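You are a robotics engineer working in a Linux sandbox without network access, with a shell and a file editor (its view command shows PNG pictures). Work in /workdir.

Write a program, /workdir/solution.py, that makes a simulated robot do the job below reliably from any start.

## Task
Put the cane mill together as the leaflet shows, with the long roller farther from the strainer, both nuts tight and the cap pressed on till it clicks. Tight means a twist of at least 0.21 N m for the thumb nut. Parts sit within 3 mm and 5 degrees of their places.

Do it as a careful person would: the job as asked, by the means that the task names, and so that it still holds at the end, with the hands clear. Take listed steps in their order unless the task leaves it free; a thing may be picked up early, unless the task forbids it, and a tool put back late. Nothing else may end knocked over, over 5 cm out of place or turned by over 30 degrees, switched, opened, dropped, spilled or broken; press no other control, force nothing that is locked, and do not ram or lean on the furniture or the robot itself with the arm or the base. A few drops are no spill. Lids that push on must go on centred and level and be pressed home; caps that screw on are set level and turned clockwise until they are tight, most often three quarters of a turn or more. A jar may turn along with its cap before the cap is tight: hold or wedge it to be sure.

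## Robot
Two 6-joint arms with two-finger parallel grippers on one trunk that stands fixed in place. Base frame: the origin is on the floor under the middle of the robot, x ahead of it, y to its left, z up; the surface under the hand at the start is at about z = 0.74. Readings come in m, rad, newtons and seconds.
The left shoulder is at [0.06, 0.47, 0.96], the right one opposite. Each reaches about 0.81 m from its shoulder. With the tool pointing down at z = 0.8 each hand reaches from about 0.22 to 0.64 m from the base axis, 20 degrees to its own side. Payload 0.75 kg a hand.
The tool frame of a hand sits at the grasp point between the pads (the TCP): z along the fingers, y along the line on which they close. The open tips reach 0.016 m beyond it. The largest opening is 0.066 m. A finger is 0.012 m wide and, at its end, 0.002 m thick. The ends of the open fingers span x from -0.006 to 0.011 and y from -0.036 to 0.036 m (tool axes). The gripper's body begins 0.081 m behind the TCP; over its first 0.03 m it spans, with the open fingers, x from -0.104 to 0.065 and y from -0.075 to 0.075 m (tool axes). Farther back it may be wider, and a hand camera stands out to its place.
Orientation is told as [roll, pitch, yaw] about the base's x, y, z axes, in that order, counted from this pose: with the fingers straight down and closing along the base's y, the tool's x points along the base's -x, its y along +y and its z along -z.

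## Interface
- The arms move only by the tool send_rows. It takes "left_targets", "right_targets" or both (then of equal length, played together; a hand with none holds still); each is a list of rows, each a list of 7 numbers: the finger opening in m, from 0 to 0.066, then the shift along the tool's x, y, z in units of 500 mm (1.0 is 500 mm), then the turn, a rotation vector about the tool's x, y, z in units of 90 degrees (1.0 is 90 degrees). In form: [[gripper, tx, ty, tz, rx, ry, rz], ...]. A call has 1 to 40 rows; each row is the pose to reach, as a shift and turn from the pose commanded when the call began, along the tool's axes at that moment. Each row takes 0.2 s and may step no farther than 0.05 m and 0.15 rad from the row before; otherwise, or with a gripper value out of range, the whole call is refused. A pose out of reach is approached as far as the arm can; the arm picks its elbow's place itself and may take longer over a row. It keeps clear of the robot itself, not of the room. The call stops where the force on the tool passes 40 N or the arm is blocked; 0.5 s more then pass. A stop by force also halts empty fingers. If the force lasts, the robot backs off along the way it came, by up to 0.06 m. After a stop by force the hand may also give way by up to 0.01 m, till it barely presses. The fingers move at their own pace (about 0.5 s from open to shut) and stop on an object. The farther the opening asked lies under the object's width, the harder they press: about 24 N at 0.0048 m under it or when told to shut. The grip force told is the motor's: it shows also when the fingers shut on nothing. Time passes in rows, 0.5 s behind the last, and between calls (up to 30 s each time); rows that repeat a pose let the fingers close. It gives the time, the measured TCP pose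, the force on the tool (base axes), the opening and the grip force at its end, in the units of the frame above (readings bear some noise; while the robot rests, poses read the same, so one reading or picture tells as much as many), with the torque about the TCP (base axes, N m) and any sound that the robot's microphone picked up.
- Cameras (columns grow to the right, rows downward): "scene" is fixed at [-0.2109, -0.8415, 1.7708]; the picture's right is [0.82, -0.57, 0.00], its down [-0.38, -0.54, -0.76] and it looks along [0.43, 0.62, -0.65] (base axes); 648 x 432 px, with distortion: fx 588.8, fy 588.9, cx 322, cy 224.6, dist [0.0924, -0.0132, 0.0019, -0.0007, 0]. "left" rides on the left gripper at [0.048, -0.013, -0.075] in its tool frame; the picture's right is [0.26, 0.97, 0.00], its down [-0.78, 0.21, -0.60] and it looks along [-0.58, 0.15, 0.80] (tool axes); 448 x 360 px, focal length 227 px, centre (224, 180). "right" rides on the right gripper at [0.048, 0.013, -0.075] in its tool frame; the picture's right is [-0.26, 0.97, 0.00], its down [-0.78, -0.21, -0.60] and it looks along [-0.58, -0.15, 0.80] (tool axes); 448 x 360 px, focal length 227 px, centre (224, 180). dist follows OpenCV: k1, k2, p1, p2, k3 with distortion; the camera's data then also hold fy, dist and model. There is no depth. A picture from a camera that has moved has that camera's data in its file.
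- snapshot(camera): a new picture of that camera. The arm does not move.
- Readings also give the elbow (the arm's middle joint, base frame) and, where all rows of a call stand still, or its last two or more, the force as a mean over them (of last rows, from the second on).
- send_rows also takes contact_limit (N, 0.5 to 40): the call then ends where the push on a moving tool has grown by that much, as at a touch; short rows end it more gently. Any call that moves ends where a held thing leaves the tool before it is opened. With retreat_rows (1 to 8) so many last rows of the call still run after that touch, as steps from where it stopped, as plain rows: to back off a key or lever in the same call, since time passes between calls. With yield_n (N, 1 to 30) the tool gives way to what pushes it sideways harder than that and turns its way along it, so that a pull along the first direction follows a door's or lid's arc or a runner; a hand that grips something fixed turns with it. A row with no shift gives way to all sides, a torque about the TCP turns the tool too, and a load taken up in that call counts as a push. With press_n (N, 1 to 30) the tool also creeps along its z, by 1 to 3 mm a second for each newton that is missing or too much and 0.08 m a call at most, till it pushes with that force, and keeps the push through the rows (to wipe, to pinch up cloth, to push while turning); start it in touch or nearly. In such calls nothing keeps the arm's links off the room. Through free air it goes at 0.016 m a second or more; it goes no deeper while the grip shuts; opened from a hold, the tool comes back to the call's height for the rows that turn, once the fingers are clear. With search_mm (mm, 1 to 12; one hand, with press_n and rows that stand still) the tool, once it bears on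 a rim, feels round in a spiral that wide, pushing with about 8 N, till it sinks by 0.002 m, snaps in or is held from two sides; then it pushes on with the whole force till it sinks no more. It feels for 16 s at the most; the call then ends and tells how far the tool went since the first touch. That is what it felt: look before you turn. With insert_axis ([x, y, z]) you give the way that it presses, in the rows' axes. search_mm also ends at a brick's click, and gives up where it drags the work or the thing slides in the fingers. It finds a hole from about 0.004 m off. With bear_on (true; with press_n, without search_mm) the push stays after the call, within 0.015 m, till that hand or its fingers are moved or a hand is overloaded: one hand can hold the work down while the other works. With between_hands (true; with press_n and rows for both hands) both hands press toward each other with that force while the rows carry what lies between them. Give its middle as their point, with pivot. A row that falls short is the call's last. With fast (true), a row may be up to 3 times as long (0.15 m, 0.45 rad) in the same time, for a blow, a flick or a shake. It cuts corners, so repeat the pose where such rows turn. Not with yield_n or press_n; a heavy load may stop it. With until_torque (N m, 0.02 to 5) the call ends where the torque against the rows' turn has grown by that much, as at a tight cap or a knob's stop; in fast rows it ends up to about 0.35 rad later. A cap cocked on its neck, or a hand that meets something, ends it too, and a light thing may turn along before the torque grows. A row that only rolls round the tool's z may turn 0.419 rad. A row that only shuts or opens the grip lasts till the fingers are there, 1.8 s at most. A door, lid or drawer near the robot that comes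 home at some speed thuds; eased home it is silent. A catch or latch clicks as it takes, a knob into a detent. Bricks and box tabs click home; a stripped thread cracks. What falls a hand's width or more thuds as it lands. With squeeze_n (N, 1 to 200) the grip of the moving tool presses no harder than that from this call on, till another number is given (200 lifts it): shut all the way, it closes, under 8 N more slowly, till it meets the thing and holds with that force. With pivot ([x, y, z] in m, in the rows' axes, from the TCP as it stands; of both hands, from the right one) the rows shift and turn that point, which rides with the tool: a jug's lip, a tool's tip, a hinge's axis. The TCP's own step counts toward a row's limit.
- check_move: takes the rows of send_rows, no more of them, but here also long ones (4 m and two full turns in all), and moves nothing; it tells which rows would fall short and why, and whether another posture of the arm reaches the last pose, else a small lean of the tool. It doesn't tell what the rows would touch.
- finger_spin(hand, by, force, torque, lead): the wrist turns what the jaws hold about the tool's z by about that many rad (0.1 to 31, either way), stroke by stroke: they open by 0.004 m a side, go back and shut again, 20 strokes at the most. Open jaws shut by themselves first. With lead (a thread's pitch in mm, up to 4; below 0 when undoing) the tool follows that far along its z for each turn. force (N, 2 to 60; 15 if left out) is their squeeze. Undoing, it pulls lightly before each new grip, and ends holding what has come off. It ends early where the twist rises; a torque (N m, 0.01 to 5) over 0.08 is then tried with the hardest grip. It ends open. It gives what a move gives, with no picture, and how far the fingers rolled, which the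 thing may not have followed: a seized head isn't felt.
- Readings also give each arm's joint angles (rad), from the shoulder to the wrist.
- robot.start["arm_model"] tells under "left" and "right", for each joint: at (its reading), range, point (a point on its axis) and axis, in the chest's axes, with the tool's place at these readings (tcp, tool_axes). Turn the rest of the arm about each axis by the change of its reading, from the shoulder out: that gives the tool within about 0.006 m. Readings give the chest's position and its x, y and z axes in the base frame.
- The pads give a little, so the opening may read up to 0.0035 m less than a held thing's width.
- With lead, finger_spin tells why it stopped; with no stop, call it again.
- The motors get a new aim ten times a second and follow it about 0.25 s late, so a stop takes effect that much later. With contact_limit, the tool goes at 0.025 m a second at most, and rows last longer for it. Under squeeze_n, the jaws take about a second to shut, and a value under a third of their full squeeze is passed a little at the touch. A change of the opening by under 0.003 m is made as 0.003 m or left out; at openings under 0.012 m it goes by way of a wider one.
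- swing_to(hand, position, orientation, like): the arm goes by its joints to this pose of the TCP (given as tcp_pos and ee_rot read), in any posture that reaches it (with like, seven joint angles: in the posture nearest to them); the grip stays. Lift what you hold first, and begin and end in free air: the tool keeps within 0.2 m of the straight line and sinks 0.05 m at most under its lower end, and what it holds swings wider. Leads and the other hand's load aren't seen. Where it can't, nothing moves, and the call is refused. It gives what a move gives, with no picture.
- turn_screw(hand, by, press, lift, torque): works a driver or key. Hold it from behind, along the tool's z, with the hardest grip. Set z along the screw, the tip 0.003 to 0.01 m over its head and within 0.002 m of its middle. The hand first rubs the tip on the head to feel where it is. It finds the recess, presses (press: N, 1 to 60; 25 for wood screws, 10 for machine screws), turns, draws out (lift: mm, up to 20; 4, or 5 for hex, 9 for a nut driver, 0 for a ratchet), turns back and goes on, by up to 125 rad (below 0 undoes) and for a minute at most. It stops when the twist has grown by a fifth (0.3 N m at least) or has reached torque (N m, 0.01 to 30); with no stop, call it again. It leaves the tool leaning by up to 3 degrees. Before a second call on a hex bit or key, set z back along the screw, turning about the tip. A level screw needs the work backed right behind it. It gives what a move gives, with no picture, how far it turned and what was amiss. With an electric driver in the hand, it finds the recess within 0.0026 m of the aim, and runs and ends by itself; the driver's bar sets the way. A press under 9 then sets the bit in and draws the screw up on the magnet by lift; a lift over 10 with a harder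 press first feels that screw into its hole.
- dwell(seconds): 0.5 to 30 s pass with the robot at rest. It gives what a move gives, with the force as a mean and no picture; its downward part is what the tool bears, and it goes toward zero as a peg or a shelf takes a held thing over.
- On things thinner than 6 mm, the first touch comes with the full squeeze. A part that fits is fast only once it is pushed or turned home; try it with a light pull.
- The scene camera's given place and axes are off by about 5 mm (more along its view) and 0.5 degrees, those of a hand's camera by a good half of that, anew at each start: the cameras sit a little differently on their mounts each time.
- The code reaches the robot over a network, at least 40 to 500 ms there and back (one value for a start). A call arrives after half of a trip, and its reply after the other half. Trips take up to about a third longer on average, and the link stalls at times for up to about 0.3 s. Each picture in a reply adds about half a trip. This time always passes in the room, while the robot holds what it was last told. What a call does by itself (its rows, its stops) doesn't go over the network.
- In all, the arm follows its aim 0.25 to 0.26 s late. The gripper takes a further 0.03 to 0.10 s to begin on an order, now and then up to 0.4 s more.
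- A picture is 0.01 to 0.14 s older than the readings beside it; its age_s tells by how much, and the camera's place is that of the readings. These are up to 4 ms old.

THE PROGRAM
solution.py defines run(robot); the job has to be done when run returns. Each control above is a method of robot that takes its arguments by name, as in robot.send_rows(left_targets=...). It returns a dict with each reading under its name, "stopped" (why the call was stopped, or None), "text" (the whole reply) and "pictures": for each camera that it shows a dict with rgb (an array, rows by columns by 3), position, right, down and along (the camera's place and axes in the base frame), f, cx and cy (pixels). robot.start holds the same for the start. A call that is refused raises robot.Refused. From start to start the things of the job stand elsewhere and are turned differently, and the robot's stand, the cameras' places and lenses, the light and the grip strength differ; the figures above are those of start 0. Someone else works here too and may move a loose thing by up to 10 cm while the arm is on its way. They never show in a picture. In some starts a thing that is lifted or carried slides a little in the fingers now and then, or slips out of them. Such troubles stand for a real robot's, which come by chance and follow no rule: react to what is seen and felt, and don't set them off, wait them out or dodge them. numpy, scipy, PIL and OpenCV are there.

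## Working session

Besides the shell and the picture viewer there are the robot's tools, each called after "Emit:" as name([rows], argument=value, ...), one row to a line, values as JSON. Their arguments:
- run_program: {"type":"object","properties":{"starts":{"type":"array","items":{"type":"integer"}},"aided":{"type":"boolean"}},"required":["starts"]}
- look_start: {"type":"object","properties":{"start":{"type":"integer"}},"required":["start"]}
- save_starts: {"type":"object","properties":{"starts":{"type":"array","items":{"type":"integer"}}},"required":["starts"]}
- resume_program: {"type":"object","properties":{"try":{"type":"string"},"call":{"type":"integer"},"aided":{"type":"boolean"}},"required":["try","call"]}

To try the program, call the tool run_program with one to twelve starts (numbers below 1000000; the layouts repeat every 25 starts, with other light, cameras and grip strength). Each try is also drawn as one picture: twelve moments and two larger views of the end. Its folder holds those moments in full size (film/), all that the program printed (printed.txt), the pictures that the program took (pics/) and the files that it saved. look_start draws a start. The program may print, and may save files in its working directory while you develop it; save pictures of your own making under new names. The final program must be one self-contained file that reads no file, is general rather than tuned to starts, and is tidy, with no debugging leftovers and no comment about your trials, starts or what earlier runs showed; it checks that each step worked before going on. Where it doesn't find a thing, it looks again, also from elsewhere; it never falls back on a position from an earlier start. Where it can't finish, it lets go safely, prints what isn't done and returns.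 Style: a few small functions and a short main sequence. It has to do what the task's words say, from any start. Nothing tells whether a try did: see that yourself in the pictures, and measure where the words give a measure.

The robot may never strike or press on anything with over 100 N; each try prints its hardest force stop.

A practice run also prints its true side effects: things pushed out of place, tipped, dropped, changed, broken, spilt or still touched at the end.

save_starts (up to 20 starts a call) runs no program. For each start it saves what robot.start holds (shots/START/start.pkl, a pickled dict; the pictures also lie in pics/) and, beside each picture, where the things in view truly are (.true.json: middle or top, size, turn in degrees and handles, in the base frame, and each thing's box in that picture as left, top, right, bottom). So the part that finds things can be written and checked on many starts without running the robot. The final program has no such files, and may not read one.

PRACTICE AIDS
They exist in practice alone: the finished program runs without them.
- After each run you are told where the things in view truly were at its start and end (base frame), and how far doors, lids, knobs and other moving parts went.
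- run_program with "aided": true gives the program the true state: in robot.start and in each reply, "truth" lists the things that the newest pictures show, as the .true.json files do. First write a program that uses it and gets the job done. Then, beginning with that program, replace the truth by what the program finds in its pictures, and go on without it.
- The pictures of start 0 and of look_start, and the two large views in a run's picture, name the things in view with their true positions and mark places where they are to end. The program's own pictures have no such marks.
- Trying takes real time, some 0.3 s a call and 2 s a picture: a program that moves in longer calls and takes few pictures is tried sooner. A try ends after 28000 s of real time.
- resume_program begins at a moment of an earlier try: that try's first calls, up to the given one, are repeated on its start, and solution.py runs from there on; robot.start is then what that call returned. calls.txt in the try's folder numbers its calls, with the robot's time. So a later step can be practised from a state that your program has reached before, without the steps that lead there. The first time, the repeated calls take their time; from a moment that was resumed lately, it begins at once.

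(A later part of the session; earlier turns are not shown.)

```bash
cd /workdir; cat src/k_hold.py src/m_steps.py
```

```text
# ---------------------------------------------------------------- a part in the fingers

LEEWAY = {"bridge": (0.004, 0.003), "guide": (0.008, 0.008), "gear": (0.008, 0.015), "crank": (0.008, 0.015)}
TIP_CORNERS = np.array([[8.6, 0, 16], [-1.2, 0, 16]]) * MM
STRAIGHT = np.zeros(3)


def grasp_for(plan):
    """The planned grasp, on the part as it was last seen, with the fingertips off the ground."""
    part, period = plan.part, 2 * np.pi / SYMMETRY.get(plan.part.kind, 1000)
    T = part.pose @ pose(yaw=period * np.rint(yaw_of(inverse(part.pose) @ plan.start) / period)) @ plan.tool
    return raised(T, max(0, edge_points(part.shape)[:, 2].min() + 0.0012 - apply(T, TIP_CORNERS)[:, 2].min()))


def take(cell, plan):
    """Comes down on a part, looking twice on the way, and lifts it.

    Gives no hold if the part lies otherwise than planned, or has slid in the fingers and is put back.
    """
    arm, part, planned = plan.arm, plan.part, grasp_for(plan)
    height = max(0.045, edge_points(part.shape)[:, 2].max() + 0.03 - planned[2, 3])
    while height > 0.03 and arm.ease(arm.backward(raised(planned, height))) < 0.1:
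        height -= 0.01
    cell.travel(arm, moved(raised(planned, height), -0.004 * arm.outward(planned)), cell.terrain())
    cell.sight_part(arm.look(), part, lookalikes(part.kind, part.pose, part.tumbled), 0.01, 30)
    if np.linalg.norm(difference(grasp_for(plan), planned) / np.repeat([np.clip(0.015 * plan.ease, 0.003, 0.015), 0.25], 3)) > 1:
        cell.setbacks += 0.25
        return None
    arm.glide(raised(grasp_for(plan), 0.012), plan.grip.opening)
    cell.sight_part(arm.look(), part, [part.pose], 0.003, 6)
    grasp = grasp_for(plan)
    for _ in range(3):
        arm.nudge(grasp)
        if np.linalg.norm(apply(arm.tool, PAD) - apply(grasp, PAD)) < 0.002:
            break
    P(' grasp err', mm(difference(arm.tool, grasp))); truth(part)  # dbg
    arm.grip(0, 4)
    cell.hold = Hold(cell, plan)
    if cell.hold.lift() > 0.01:
        cell.setbacks += 0.5
        cell.hold.put_down(part.pose[None])
    return cell.hold


class Hold:
    """A part in the fingers. Its goal is given in the world as this arm sees it."""

    def __init__(self, cell, plan):
        self.cell, self.arm, self.part, self.grip, self.meant = cell, plan.arm, plan.part, plan.grip, plan.goal @ plan.tool
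        self.pose, self.goal = inverse(self.arm.tool) @ self.part.pose, self.part.pose

    @property
    def shape(self):
        return SHAPES[self.part.kind].at(self.pose)

    @property
    def error(self):
        return difference(self.arm.tool @ self.pose, self.goal)

    @property
    def firm(self):
        return self.arm.opening == 0 and max(self.grip.width - 0.004, 0.001) < self.arm.width < self.grip.width + 0.004

    def check(self):
        if not self.firm:
            raise Setback(f"the {self.part.kind} is not in the fingers")

    def tool_for(self, height):
        return raised(self.goal, height) @ inverse(self.pose)

    def look(self):
        """Takes a picture and finds in it how the part now sits in the fingers."""
        self.check()
        view, shape = self.arm.look(), SHAPES[self.part.kind]
        camera, view.camera = view.camera, self.arm.mount
        T, found, _ = fit(shape, self.pose, [view], [0.002, 0.0015, 0.002, 0.02, 0.04, 0.02], search=5, reaches=(4, 3, 2))
        if found < 0.55:
            swings = [pose(PAD, about(1, angle)) @ pose(-PAD) @ self.pose for angle in np.arange(-0.64, 0.65, 0.08)]
            slides = [moved(self.pose, -slide * self.arm.tool[2, :3]) for slide in np.arange(0.006, 0.04, 0.006)]
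            wide = max((fit(shape, guess, [view], [0.004, 0.001, 0.004, 0.02, 0.06, 0.02], search=12, reaches=(6, 4, 3, 2))
                        for guess in swings + slides), key=lambda result: result[1])
            P('  wide %.2f -> %.2f' % (found, wide[1]))  # dbg
            T, found, _ = wide if wide[1] > found + 0.05 else (T, found, _)
        d = difference(T, self.pose)  # dbg
        if found < .55 or np.abs(d[:3]).max() > .001 or np.abs(d[3:]).max() > .02: P(' hand', mm(d), 'f %.2f' % found, 'w', mm(self.arm.width))  # dbg
        note('hand', self.arm, view, self.part.kind, T, found, self.cell)  # dbg
        self.pose, view.camera = T, camera
        return view

    def lift(self):
        """Lifts the part and tells how far it slid. If the shoulder does not bring it up, it counts as heavier and the elbow lifts it."""
        self.check()
        held = apply(inverse(self.pose), PAD)
        self.arm.burden, low = WEIGHTS.get(self.part.kind, 0.0), self.arm.tool[2, 3]
        P(' lift moment %.1f' % self.arm.moment(self.arm.q + self.arm.misreading(self.arm.q), self.arm.burden))  # dbg
        self.arm.follow(self.arm.column(self.arm.q)[1:3])
        if self.arm.tool[2, 3] < low + RUNG:
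            self.arm.burden += 2.5
            self.arm.follow(self.arm.column(self.arm.q)[1:3])
        self.look()
        P(' slid', mm(np.linalg.norm(apply(self.pose, held) - PAD)))  # dbg
        return np.linalg.norm(apply(self.pose, held) - PAD)

    def choose_goal(self, goals, seat=None):
        """Takes the goal that suits the way the part is held, as near as can be to the one meant. Tells whether any does."""
        arm, tools, (drop, rise, hover) = self.arm, goals @ inverse(self.pose), heights_at(seat)
        q = np.nan_to_num(arm.backward(raised(tools, hover)) - arm.misreading(arm.q))
        merit = merits(arm, self.cell.terrain(self.part), raised(tools, drop), self.grip.opening, rise - drop, 1.5)
        merit = np.minimum(merit, (q[:, 1] - arm.steepest) / 0.04 + 0.3)
        best = np.argmax(np.minimum(merit, 0.6) - np.linalg.norm((tools - self.meant) * [0.4, 0.4, 0.4, 1], axis=(1, 2)))
        P(' goal merit %.2f' % merit[best])  # dbg
        self.goal = goals[best]
        return merit[best] > -0.2

    def hover(self, height):
        """Carries the part to over its goal, at least this high, and as high as it takes to keep well clear."""
        arm, terrain, balls = self.arm, self.cell.terrain(self.part), np.r_[gripper_balls(self.arm.width), load_balls(self.shape)]
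        heights = height + np.arange(0, 0.1, 0.004)
        tools = np.array([self.tool_for(h) for h in heights])
        T = tools[np.argmax(np.minimum(terrain.clearance(tools, balls), 0.02) - 0.05 * heights + np.minimum(arm.ease(arm.backward(tools)), 0))]
        self.cell.travel(arm, moved(T, -0.004 * arm.outward(T)), terrain, self.shape)

    def step(self, height, probe=STRAIGHT, free=True):
        """Brings the part to a height over its goal, shifted and turned by the probe."""
        T = moved(raised(self.goal, height), [*probe[:2], 0], probe[2] * UP) @ inverse(self.pose)
        self.arm.nudge(T, self.pose[:3, 3], LEEWAY.get(self.part.kind, (0.008, 0.05)), free=free)

    def centre(self, height, probe, tries):
        """Comes down to a height in ever shorter steps, till the part is right over its goal."""
        log = []  # dbg
        for count in range(tries):
            error = self.error
            off = np.linalg.norm(error[:2] - probe[:2]) + abs(error[5] - probe[2]) * {"bridge": 0.09, "gear": 0.01, "crank": 0.01}.get(self.part.kind, 0)
            if off < 0.0006 + 0.0001 * count and height - 0.0015 < error[2] < height + 0.002:
                break
            self.step(max(height, 0.6 * height + 0.4 * error[2] - 0.0005), probe)
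            log.append(mm(self.error[:3]).tolist())  # dbg
        P(' centre', log, mm(self.error[3:]))  # dbg

    def sink(self, height, probe=STRAIGHT):
        """Lowers the part to a height, with a wiggle if it catches. Tells whether it got there."""
        self.step(height - 0.0025, probe, free=False)
        log = [mm(self.error[:3]).tolist()]  # dbg
        for size in (0.0012, 0.0022):
            if self.error[2] > height:
                self.arm.wiggle(size, self.pose[:3, 3])
                log.append(mm(self.error[:3]).tolist())  # dbg
        P(' sink', mm(height), log, mm(self.error[3:]))  # dbg
        self.check()
        return self.error[2] <= height

    def release(self):
        self.arm.grip(self.grip.opening - 0.002)
        self.arm.burden, self.cell.hold = 0.0, None
        self.arm.relax()
        self.arm.follow(self.arm.column(self.arm.q)[1:3])

    def put_down(self, spots=()):
        """Sets the part down on one of these spots, or else wherever there is room, upright if it can, or where it was taken."""
        arm = self.arm
        choices = (spots, self.cell.spots(self.part, 0), self.part.pose[None], self.cell.spots(self.part, np.pi / 2))
        if not any(len(goals) and self.choose_goal(goals) for goals in choices):
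            self.goal = self.part.pose
        self.cell.travel(arm, arm.true_pose(arm.column(arm.readings_for(self.tool_for(0)))[1]), self.cell.terrain(self.part), self.shape)
        self.look()
        arm.glide(self.tool_for(0.006))
        arm.glide(self.tool_for(-0.0015), step=0.003, free=False)
        P(' put down', mm(self.goal[:3, 3]), mm(self.error))  # dbg
        self.part.pose, self.part.stopovers = moved(self.goal, [*self.error[:2], 0]), self.part.stopovers + 1
        self.release()
        if 0.5 < tilt_of(self.goal) < 2.6:
            self.cell.lose(self.part)
            look_about(self.cell, self.goal[:3, 3])


# ---------------------------------------------------------------- putting parts in their seats

# Shifts to try where a part catches, with a turn in units of what each kind can bear.
PROBES = np.c_[np.r_[[[0, 0]] * 2, 1.3 * polygon(5)[[0, 2, 4, 1, 3]], 2.6 * polygon(7, 0.4)[[0, 3, 6, 2, 5, 1, 4]]] * MM,
               [0, 0, 1, -1, 0, 2, -2, 0, 1, -1, 0, 1, -1, 0]]
PROBE_TURNS = {"bridge": 0.005, "guide": 0.015, "gear": 0.06, "crank": 0.06}
# What is pressed home: the height of its top, the fingers' opening and their sways (mm), and the forces to try (N).
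PRESSES = {"bush": (19, 21, (9, -2, 6), (13, 14, 16, 18)), "crank": (15.7, 19, (5, -2, 3), (12, 14, 16, 18)),
           "gear": (21.8, 19, (5, -2, 3), (8, 10, 12)), "cap": (16.5, 3, (), (13, 16, 19, 22, 25))}


class Insertion:
    """Brings a held part into its seat, by where the hand's camera sees the mill."""

    def __init__(self, hold, seat, seen):
        self.hold, self.cell, self.seat, self.seen = hold, hold.cell, seat, seen
        if not hold.choose_goal(self.cell.goals(seat), seat):
            raise Setback(f"the {seat.kind} cannot be set in as it is held")
        self.place, self.probes = inverse(self.cell.mill) @ hold.goal, PROBES * [1, 1, PROBE_TURNS.get(seat.kind, 0)]
        hold.goal = self.seen @ self.place

    def look(self):
        hold = self.hold
        view = hold.look()
        cover = hold.shape.at(hold.arm.tool)
        self.seen = self.cell.sight_mill(view, self.seen, cover, 0.05 if self.seat.kind == "bridge" else 1)
        hold.goal = self.seen @ self.place
        if self.seat.shaft:
            shaft = self.cell.sight_turn(view, self.cell.seated(self.seat.shaft)[0], self.seen, cover)
            self.place = self.place @ pose(yaw=wrap(yaw_of(inverse(hold.goal) @ shaft), np.pi / 2) * (self.seat.kind in KEYED))
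            hold.goal = self.seen @ self.place
            hold.goal[:2, 3] = apply(shaft, [0, 0, 0.13])[:2]
        P(' mill', mm(difference(self.seen, self.cell.mill))[:3], 'f %.2f' % self.cell.found, 'ERR', mm(self.hold.error))  # dbg

    def approach(self):
        hold, gate = self.hold, self.seat.gates[0]
        hold.hover(gate + 0.012)
        self.look()
        if hold.error[2] > gate + 0.035:
            hold.step(hold.error[2] - 0.008)
        hold.step(min(hold.error[2] - 0.002, gate + 0.009))
        self.look()

    def thread(self, gate):
        """Gets the part past a height at which it may catch. Gives the probe that did it."""
        hold, depth = self.hold, max(gate - 0.003, self.seat.drop)
        for count, probe in enumerate(self.probes):
            if count:
                hold.arm.relax()
                hold.step(gate + 0.005, probe)
                self.look()
            hold.centre(gate + 0.002, probe, 4 if gate == self.seat.gates[0] else 3)
            truth(hold.part, hold.goal)  # dbg
            if np.linalg.norm(hold.error[:2]) > 0.012 or np.linalg.norm(hold.error[3:5]) > 0.25:
                break
            if hold.sink(depth, probe) and hold.look() and hold.error[2] < depth + 0.0015:
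                return probe
        hold.step(self.seat.rise)
        raise Setback(f"the {self.seat.kind} does not go in")

    def mesh(self, other):
        """Turns the held gear, and its roller with it, till its teeth stand over the other gear's gaps."""
        hold, roller = self.hold, self.cell.seated(self.seat.shaft)[0]
        hold.sink(0.016)
        self.cell.sight_turn(hold.look(), other, self.seen, hold.shape.at(hold.arm.tool))
        turn = wrap(np.pi / 12 - yaw_of(inverse(self.cell.mill) @ other.pose) - yaw_of(self.place), np.pi / 6)
        P(' mesh %.1f' % np.degrees(turn))  # dbg
        self.place, roller.pose = self.place @ pose(yaw=turn), roller.pose @ pose(yaw=turn)
        hold.arm.relax()
        for share in (0.5, 1):
            hold.step(0.013, share * (turn + np.clip(turn, -0.05, 0.05)) * UP)
        hold.goal = hold.goal @ pose(yaw=turn)

    def lower(self, probe):
        """Takes the part down the rest of the way."""
        hold, drop = self.hold, self.seat.drop
        for height in np.linspace(hold.error[2], drop, 1 + int(np.ceil(max(hold.error[2] - drop, 0) / 0.009)))[1:]:
            if not any(hold.sink(height, probe + extra) or hold.error[2] < drop + 0.0015 for extra in self.probes[1:8]):
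                hold.step(self.seat.rise)
                raise Setback(f"the {self.seat.kind} does not go down")

    def run(self):
        hold, seat = self.hold, self.seat
        self.approach()
        probe = [self.thread(gate) for gate in seat.gates][-1] * [1, 1, 0]
        for other in self.cell.seated("gear") if seat.kind == "gear" else ():
            self.mesh(other)
        self.lower(probe)
        if seat.kind == "cap":
            for arm in self.cell.arms:
                arm.clicked = False
            hold.arm.lean(8, hold.pose[:3, 3])
            P(' cap', mm(hold.error)); truth(hold.part, hold.goal)  # dbg
        hold.part.pose, hold.part.seat = self.cell.mill @ self.place, seat
        hold.release()


def inspect(cell, arm, part):
    """A seated part's place and its pose, as the hand's camera sees them. A part that is not there is forgotten."""
    view = arm.look()
    seen = cell.sight_mill(view, cell.mill, part.shape, without=part)
    place, others = seen @ inverse(cell.mill) @ part.pose, cell.assembly(part).at(seen)
    guesses = [raised(T, height) for height in (0, 0.006, 0.012) for T in lookalikes(part.kind, place, part.tumbled)]
    T, found, _ = max((fit(SHAPES[part.kind], guess, [view], [0.0007, 0.0007, 0.003, 0.03, 0.03, 0.1], others, search=4) for guess in guesses),
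                      key=lambda result: result[1])
    note('placed', arm, view, part.kind, T, found, cell)  # dbg
    P(' placed', mm(difference(T, place)), 'f %.2f %.2f' % (cell.found, found)); truth(part)  # dbg
    if found < 0.38:
        cell.lose(part)
        raise Setback(f"the {part.kind} is not in its seat")
    if T[2, 2] < 0:
        part.pose, part.seat = part.pose @ inverse(place) @ T, None
        raise Setback(f"the {part.kind} is upside down")
    if part.kind not in ("bridge", "guide"):
        part.pose = part.pose @ pose(yaw=yaw_of(inverse(place) @ T))
    cell.sight_shafts(view, seen)
    return place, T


def lowest_corner(axes):
    """The point of the fingertips that meets a level face first."""
    weights = np.exp(-(TIP_CORNERS - TIP_CORNERS.mean(0)) @ axes[2] / 0.001)
    return weights @ TIP_CORNERS / weights.sum()


def stand_over(cell, part):
    """Brings a hand over a seated part, from where its fingertips can come down on the part's top. Gives that arm."""
    top, opening, *_ = PRESSES.get(part.kind, (edge_points(SHAPES[part.kind])[:, 2].max() / MM, 30))
    heading, tilt = (angles.ravel() for angles in np.meshgrid(np.arange(HEADINGS) * 2 * np.pi / HEADINGS, np.radians([20, 28, 33, 38, 43, 48])))
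    tools = np.array([pose(apply(part.pose, top * MM * UP) - axes @ lowest_corner(axes), axes) for axes in aimed(heading, tilt)])
    terrain, choices = cell.terrain(part, [HANDLE.at(part.pose)] * (part.kind == "crank")), []
    for arm in cell.arms:
        q = np.nan_to_num(arm.backward(tools))
        scores = np.minimum(merits(arm, terrain, tools, opening * MM + 0.004, 0.035), 0.5) - 0.8 * np.abs(tilt - 0.5) - 0.1 * np.abs(q[:, 3])
        scores += 0.2 * (arm is cell.busy) - 0.03 * np.abs(q - arm.q).sum(1) + cell.whim() * cell.dice.random(len(q))
        choices.append((scores.max(), arm, tools[scores.argmax()]))
    _, arm, T = max(choices, key=lambda choice: choice[0])
    P(' stand over', arm.side, '%.2f tilt %.0f' % (_, np.degrees(np.pi - tilt_of(T))))  # dbg
    cell.use(arm)
    cell.travel(arm, moved(raised(T, 0.035), -0.004 * arm.outward(T)), cell.terrain())
    return arm


def press(arm, T, kind, force):
    """Sets the fingertips down on a part in this pose, toward its high side, leans on it and rises again."""
    (top, opening, sways, _), axes = PRESSES[kind], arm.tool[:3, :3]
    ahead = unit(np.cross(axes[:, 1], UP))
    ahead *= np.sign(ahead @ arm.outward(T))
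    point, tip = apply(T, top * MM * UP) + ahead * np.clip(-0.08 * T[:3, 2] @ ahead, -0.005, 0.005) * bool(sways), lowest_corner(axes)
    tool = pose(point - axes @ tip, axes)
    arm.glide(raised(tool, 0.012), max(opening * MM, 0.034 * bool(sways)))
    arm.nudge(raised(tool, 0.006), tip, opening=opening * MM)
    arm.nudge(raised(tool, 0.002), tip)
    arm.nudge(raised(tool, -0.002), tip)
    err = lambda A: mm((apply(A, tip) - point) @ np.c_[ahead, np.cross(UP, ahead), UP]); before = err(arm.tool)  # dbg
    arm.lean(force, tip, [ahead * sway * MM for sway in sways])
    P(' leant', before, err(arm.tool))  # dbg
    arm.glide(raised(arm.tool, 0.01))
    arm.glide(raised(tool, 0.035), OPEN)


def press_home(cell, part):
    """Presses a part till it is down, or the cap till it clicks, a little harder each time."""
    arm, droop = stand_over(cell, part), 0.06 * (part.kind == "crank")
    for count, force in enumerate(PRESSES[part.kind][3] + (0,)):
        place, T = inspect(cell, arm, part)
        flat = count and (T - place)[2, 3] < 0.0026 + 0.0003 * count and tilt_of(inverse(place) @ T) < 0.026 + 0.007 * count + droop
        if any(hand.clicked for hand in cell.arms) if part.kind == "cap" else flat:
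            return
        if force:
            press(arm, T, part.kind, force)
    raise Setback(f"the {part.kind} does not go home")


def check_seated(cell, part):
    """Makes sure that a part has come down in its seat; if not, it counts as loose again."""
    arm = cell.busy if cell.setbacks == 0 else stand_over(cell, part)
    for _ in range(2):
        place, T = inspect(cell, arm, part)
        if (T - place)[2, 3] < 0.003:
            return
        arm = stand_over(cell, part)
    if part.kind in PRESSES and (T - place)[2, 3] < 0.008 and cell.setbacks < 2:
        return press_home(cell, part)
    part.pose, part.seat = part.pose @ inverse(place) @ T, None
    raise Setback(f"the {part.kind} sits too high")
```

```bash
cd /workdir; cat src/o_main.py src/e_kin.py
```

```text
# ---------------------------------------------------------------- the job

MOST_ACTIONS, MOST_SETBACKS = 20, 7
DRAG, POST_GRIP = 0.034, Grip((0, 0, 58), 17.8, (35, 41, 47, 53), range(0, 360, 15), depth=8)


def dragged(mill, post, shift):
    """Where the mill slides and turns to when one of its posts is pulled along."""
    lever = mill[:3, :3] @ post[:3, 3]
    return moved(mill, 0.6 * shift, 0.4 * np.cross(lever, shift) / (lever @ lever))


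def draw_nearer(cell):
    """Pulls the bare mill by a post a little toward the shoulder on whose side there is more room."""
    terrain, neighbours, choices = cell.terrain(), Terrain(cell.fixtures + [part.shape for part in cell.parts]), []
    for arm in cell.arms:
        post = pose([0, np.sign(arm.shoulder[1]) * POST_Y * MM, 0])
        way, tools = -arm.outward(cell.mill @ post), post @ POST_GRIP.tools
        room = neighbours.gaps(apply(dragged(cell.mill, post, DRAG * way), edge_points(loft(TRAY, [(1, 15), (1, 20)]), 30))).min()
        scores = merits(arm, terrain, cell.mill @ tools, 0.04, 0.06, 0.6) - 0.5 * (cell.mill @ tools)[:, :3, 2] @ way
        choices.append((scores.max() + 60 * min(room, 0.015), arm, tools[scores.argmax()], post, way))
    _, arm, tool, post, way = max(choices, key=lambda choice: choice[0])
    P('===== DRAG', arm.side, mm(way), 'score %.2f' % _, round(180 - np.degrees(tilt_of(tool))))  # dbg
    cell.use(arm)
    cell.travel(arm, raised(cell.mill @ tool, 0.06), terrain)
    grasp = cell.sight_mill(arm.look(), cell.mill) @ tool
    arm.glide(raised(grasp, 0.012), 0.04)
    arm.nudge(grasp)
    arm.grip(0, 4)
    start, pull, done = arm.tool, 0.0, 0.0
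    while DRAG - done > 0.004 and pull < done + 0.035 and arm.width > 0.014:
        pull += min(DRAG - done, 0.008)
        arm.glide(moved(start, pull * way), step=0.002, free=False)
        done = (apply(arm.tool, PAD) - apply(start, PAD)) @ way
        P('  pull', mm(pull), mm(apply(arm.tool, PAD) - apply(start, PAD)), mm(arm.width), extra(arm.reply))  # dbg
    cell.mill = dragged(cell.mill, post, done * way)
    arm.relax()
    arm.grip(0.04)
    arm.follow(arm.column(arm.q)[1:4])
    look_about(cell, cell.mill[:3, 3])


def rehearse(cell, plan):
    """Where the hand sees the mill before it takes a part that will hide the seat."""
    if plan.part.kind != "bridge" and not (plan.part.kind in KEYED and cell.setbacks >= 1):
        return cell.mill
    cell.travel(plan.arm, raised(plan.goal @ plan.tool, plan.seat.gates[0] + 0.01 * (plan.part.kind in KEYED)), cell.terrain())
    seen = cell.sight_mill(view := plan.arm.look(), cell.mill)
    cell.sight_shafts(view, seen)
    return seen


def carry(cell, plan):
    """Takes a part to its seat, or to a spot on the way there."""
    P('=====', plan.part.kind, plan.arm.side, 'seat' if plan.seat else 'RELAY', 'score %.2f' % plan.score, 'w', mm(plan.grip.width), 'from', mm(plan.start[:3, 3]), 'tilts', [round(180 - np.degrees(tilt_of(T @ plan.tool))) for T in (plan.start, plan.goal)], 't', plan.arm.reply['time_s'])  # dbg
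    cell.use(plan.arm)
    seen = rehearse(cell, plan) if plan.seat else None
    hold = take(cell, plan)
    if hold and plan.seat:
        Insertion(hold, plan.seat, seen).run()
    elif hold:
        hold.put_down(turns_of(plan.part.kind, plan.goal))


def secure(cell, part):
    if part.kind == "nut":
        Tightening(cell, part).run()
    elif part.kind in ("bush", "crank", "cap"):
        press_home(cell, part)
    else:
        check_seated(cell, part)


def free_hand(cell):
    """Puts down what is still in the fingers, or forgets what has left them."""
    arm = cell.busy
    if cell.hold and cell.hold.firm:
        arm.relax()
        cell.hold.put_down()
    elif cell.hold:
        cell.lose(cell.hold.part)
        arm.burden, cell.hold = 0.0, None
    if arm.opening == 0:
        arm.grip(min(arm.width + 0.01, OPEN))
    arm.relax()


def recover(cell, seat):
    """Looks where things went wrong. A part that has fallen into its seat counts as put there."""
    place = cell.busy.tool[:3, 3]
    free_hand(cell)
    look_about(cell, place, None if cell.occupant(seat) else seat)
    for part in [] if cell.occupant(seat) else cell.loose(seat.kind):
        T = min(cell.goals(seat), key=lambda goal: np.linalg.norm(difference(goal, part.pose)))
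        gap = difference(part.pose, T)
        if np.linalg.norm(gap[:2]) < 0.004 and gap[2] < (0.016 if seat.kind in (*PRESSES, "nut") else 0.003) and np.linalg.norm(gap[3:5]) < 0.25:
            part.pose, part.seat = T, seat


def advance(cell, seat):
    """Does the next thing toward filling a seat. Tells when it is done."""
    if cell.area is None:
        survey(cell)
    elif part := cell.occupant(seat):
        secure(cell, part)
        return True
    elif seat is SEATS[0] and cell.setbacks < 3 and np.linalg.norm(cell.mill[:3, 3] - cell.first_place) < 0.022 and too_far(cell):
        cell.setbacks += 0.75
        draw_nearer(cell)
    elif cell.loose(seat.kind):
        carry(cell, plan_ahead(cell, seat) or choose(cell, seat))
    else:
        identify(cell, sum((look_round(cell, arm) for arm in cell.arms), []), seat)
        if not cell.loose(seat.kind):
            raise Setback(f"the {seat.kind} is nowhere to be seen")
    return False


def fill(cell, seat):
    """Tells whether the seat got filled."""
    cell.setbacks, troubled = 0, False
    for _ in range(MOST_ACTIONS):
        try:
            if troubled and cell.area is not None:
                recover(cell, seat)
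            troubled = False
            if advance(cell, seat):
                return True
        except Exception as trouble:
            print(f"{seat.kind}: {trouble}")
            P('SETBACK', trouble if isinstance(trouble, Setback) else traceback.format_exc().replace(chr(10), '|'))  # dbg
            cell.setbacks, troubled = cell.setbacks + 1, True
            if cell.setbacks > MOST_SETBACKS:
                break
    return False


def withdraw(cell):
    for _ in range(3):
        try:
            free_hand(cell)
            return cell.park(cell.busy)
        except Exception as trouble:
            print(f"withdrawing: {trouble}")


def run(robot):
    cell, left = Cell(robot), list(SEATS)
    while left and fill(cell, left[0]):
        left.pop(0)
    withdraw(cell)
    print("Not done: " + ", ".join(seat.kind for seat in left) if left else "The mill is put together.")
# ---------------------------------------------------------------- an arm's geometry

JOINTS = [0, 1, 3, 4, 5, 6]
JOINT_AXES = np.array([UP, [0, 1, 0], [0, 1, 0], UP, [0, 1, 0], UP])
END_MARGINS = np.array([0.1, 0, 0.1, 0.1, 0.1, 0.1])
SHOULDER_TORQUE = 9.9


def camera_pose(picture):
    axes = np.array([picture["right"], picture["down"], picture["along"]]).T
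    return pose(picture["position"], Rotation.from_matrix(axes).as_matrix())


def tool_pose(reply, side):
    return pose(reply[side + "_tcp_pos"], Rotation.from_euler("xyz", reply[side + "_ee_rot"]).as_matrix() @ FINGERS_DOWN)


class Linkage:
    """An arm's links, with the errors of its joint readings and of its camera's mount.

    Angles are counted from the arm standing straight up, the same way round for both arms.
    """

    def __init__(self, start, side):
        model = start["arm_model"][side]
        self.side = side
        axes, points = unit(np.array(model["axis"])[JOINTS]), np.array(model["point"])[JOINTS]
        T, upright, directions = np.eye(4), [], []
        for axis, point, angle in zip(axes, points, np.array(model["at"])[JOINTS]):
            upright.append(apply(T, point))
            directions.append(T[:3, :3] @ axis)
            T = T @ pose(point, rot(-angle * axis)) @ pose(-point)
        self.signs = np.sign(np.sum(directions * JOINT_AXES, 1))
        self.limits = np.sort(np.array(model["range"])[JOINTS] * self.signs[:, None], 1)
        self.shoulder = upright[1] + start["chest position"]
        self.upper = (upright[2] - upright[1]) * [1, 0, 1]
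        self.fore = upright[4][2] - upright[2][2]
        self.hand = apply(T, model["tcp"])[2] - upright[4][2]
        self.given_mount = inverse(tool_pose(start, side)) @ camera_pose(start["pictures"][side])
        self.mount = self.given_mount
        self.errors = np.zeros(10)

    def angles(self, reply):
        return self.sharpened(np.array(reply[self.side + "_joint angles"])[JOINTS] * self.signs, tool_pose(reply, self.side))

    def sharpened(self, q, told):
        """The joint readings as a told tool pose implies them; it bears less noise than they do."""
        implied = self.backward(told)
        return implied if np.abs(implied - q).max() < 0.05 else q

    def frames(self, q):
        T, out = np.eye(4), []
        for link, axis, angle in zip((self.shoulder, 0 * UP, self.upper, self.fore * UP, 0 * UP, 0 * UP), JOINT_AXES, q):
            T = T @ pose(link, rot(axis * angle))
            out.append(T)
        return out + [T @ pose(self.hand * UP)]

    def forward(self, q):
        return self.frames(q)[-1]

    def backward(self, T, stretch=0.0):
        """The angles, elbow up and wrist bent down, for one tool pose or many; NaN if out of reach by more than the stretch."""
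        x, y, z = np.moveaxis(T[..., :3, 3] - self.hand * T[..., :3, 2] - self.shoulder, -1, 0)
        span, upper = np.sqrt(x * x + y * y + z * z), np.linalg.norm(self.upper)
        cosine = (span ** 2 - upper ** 2 - self.fore ** 2) / (2 * upper * self.fore)
        bend = np.arccos(np.where(span < upper + self.fore + stretch, np.clip(cosine, -1, 1), np.nan))
        offset = np.arctan2(self.upper[0], self.upper[2])
        waist = np.arctan2(y, x)
        lift = np.arccos(z / span) - np.arctan2(self.fore * np.sin(bend), upper + self.fore * np.cos(bend))
        R = np.swapaxes(about(2, waist) @ about(1, lift + bend), -1, -2) @ T[..., :3, :3]
        return np.stack([waist, lift - offset, bend + offset, np.arctan2(R[..., 1, 2], R[..., 0, 2]),
                         np.arccos(np.clip(R[..., 2, 2], -1, 1)), np.arctan2(R[..., 2, 1], -R[..., 2, 0])], -1)

    def ease(self, q):
        """How far a posture is from the joints' ends and from a straight elbow or wrist: 1 is far, 0 is there."""
        ends = (np.minimum(q - self.errors[:6] - self.limits[:, 0], self.limits[:, 1] + self.errors[:6] - q) - END_MARGINS).min(-1)
        return np.nan_to_num(np.minimum.reduce([ends / 0.15, (q[..., 2] - 0.36) / 0.5, (q[..., 4] - 0.12) / 0.35]), nan=-1)

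    def elbow_and_wrist(self, q):
        lift = about(2, q[..., 0]) @ about(1, q[..., 1])
        elbow = self.shoulder + lift @ self.upper
        return elbow, elbow + (lift @ about(1, q[..., 2]))[..., 2] * self.fore

    def clearance(self, terrain, tools, balls):
        """The least gap (m) between the terrain and the forearm or the balls that ride with the tool, for each tool pose."""
        elbow, wrist = self.elbow_and_wrist(np.nan_to_num(self.backward(tools)))
        forearm = wrist[:, None] + (elbow - wrist)[:, None] * np.linspace(0.08, 0.5, 6)[:, None]
        return np.minimum(terrain.clearance(tools, balls), terrain.gaps(forearm).min(1) - 0.032)

    def moment(self, q, burden):
        """The torque (N m) of the arm's weight and its burden (N) about the shoulder."""
        elbow, wrist = self.elbow_and_wrist(q)
        hand = (about(2, q[..., 0]) @ about(1, q[..., 1] + q[..., 2]) @ about(2, q[..., 3]) @ about(1, q[..., 4]))[..., 2] * self.hand
        levers = 8 * (elbow - self.shoulder) + (11.5 + burden) * (wrist - self.shoulder) + (3.5 + burden) * hand
        return np.sum(levers * about(2, q[..., 0])[..., 0], -1)

    def jacobian(self, q, point=(0, 0, 0)):
        """The shift of a point that rides with the tool, and the tool's turn, for a turn of each joint."""
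        frames = np.array(self.frames(q))
        axes = np.einsum("nij,nj->ni", frames[:6, :3, :3], JOINT_AXES)
        return np.c_[np.cross(axes, apply(frames[-1], point) - frames[:6, :3, 3]), axes].T

    def loads(self, q):
        """The lever (m) of the hand's weight about each joint."""
        return -self.jacobian(q, (0, 0, -0.1))[2]

    def misreading(self, q, errors=None):
        errors = self.errors if errors is None else errors
        return errors[:6] + np.r_[0, errors[6:], 0] * self.loads(q)

    def true_pose(self, q, errors=None):
        return self.forward(q + self.misreading(q, errors))

    def readings_for(self, T):
        """What the joints read when the tool is truly at T."""
        q = self.backward(T, 0.01)
        if np.isnan(q).any():
            raise Setback("a pose is out of reach")
        return q - self.misreading(q - self.errors[:6])

    def outward(self, T):
        return unit((T[:3, 3] - self.shoulder) * [1, 1, 0])

    def levelled(self, q, up):
        """These readings with the wrist turned so that a direction of the tool points up, where the wrist allows."""
        wrist = self.true_pose(q) @ pose(-self.hand * UP)
        level = self.backward(moved(wrist, turn=shortest_turn(wrist[:3, :3] @ up, UP)) @ pose(self.hand * UP)) - self.misreading(q)
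        return level if level[4] > 0.1 and np.abs(level - q).max() < 1.3 and np.abs(level).max() < 3.05 else q
```

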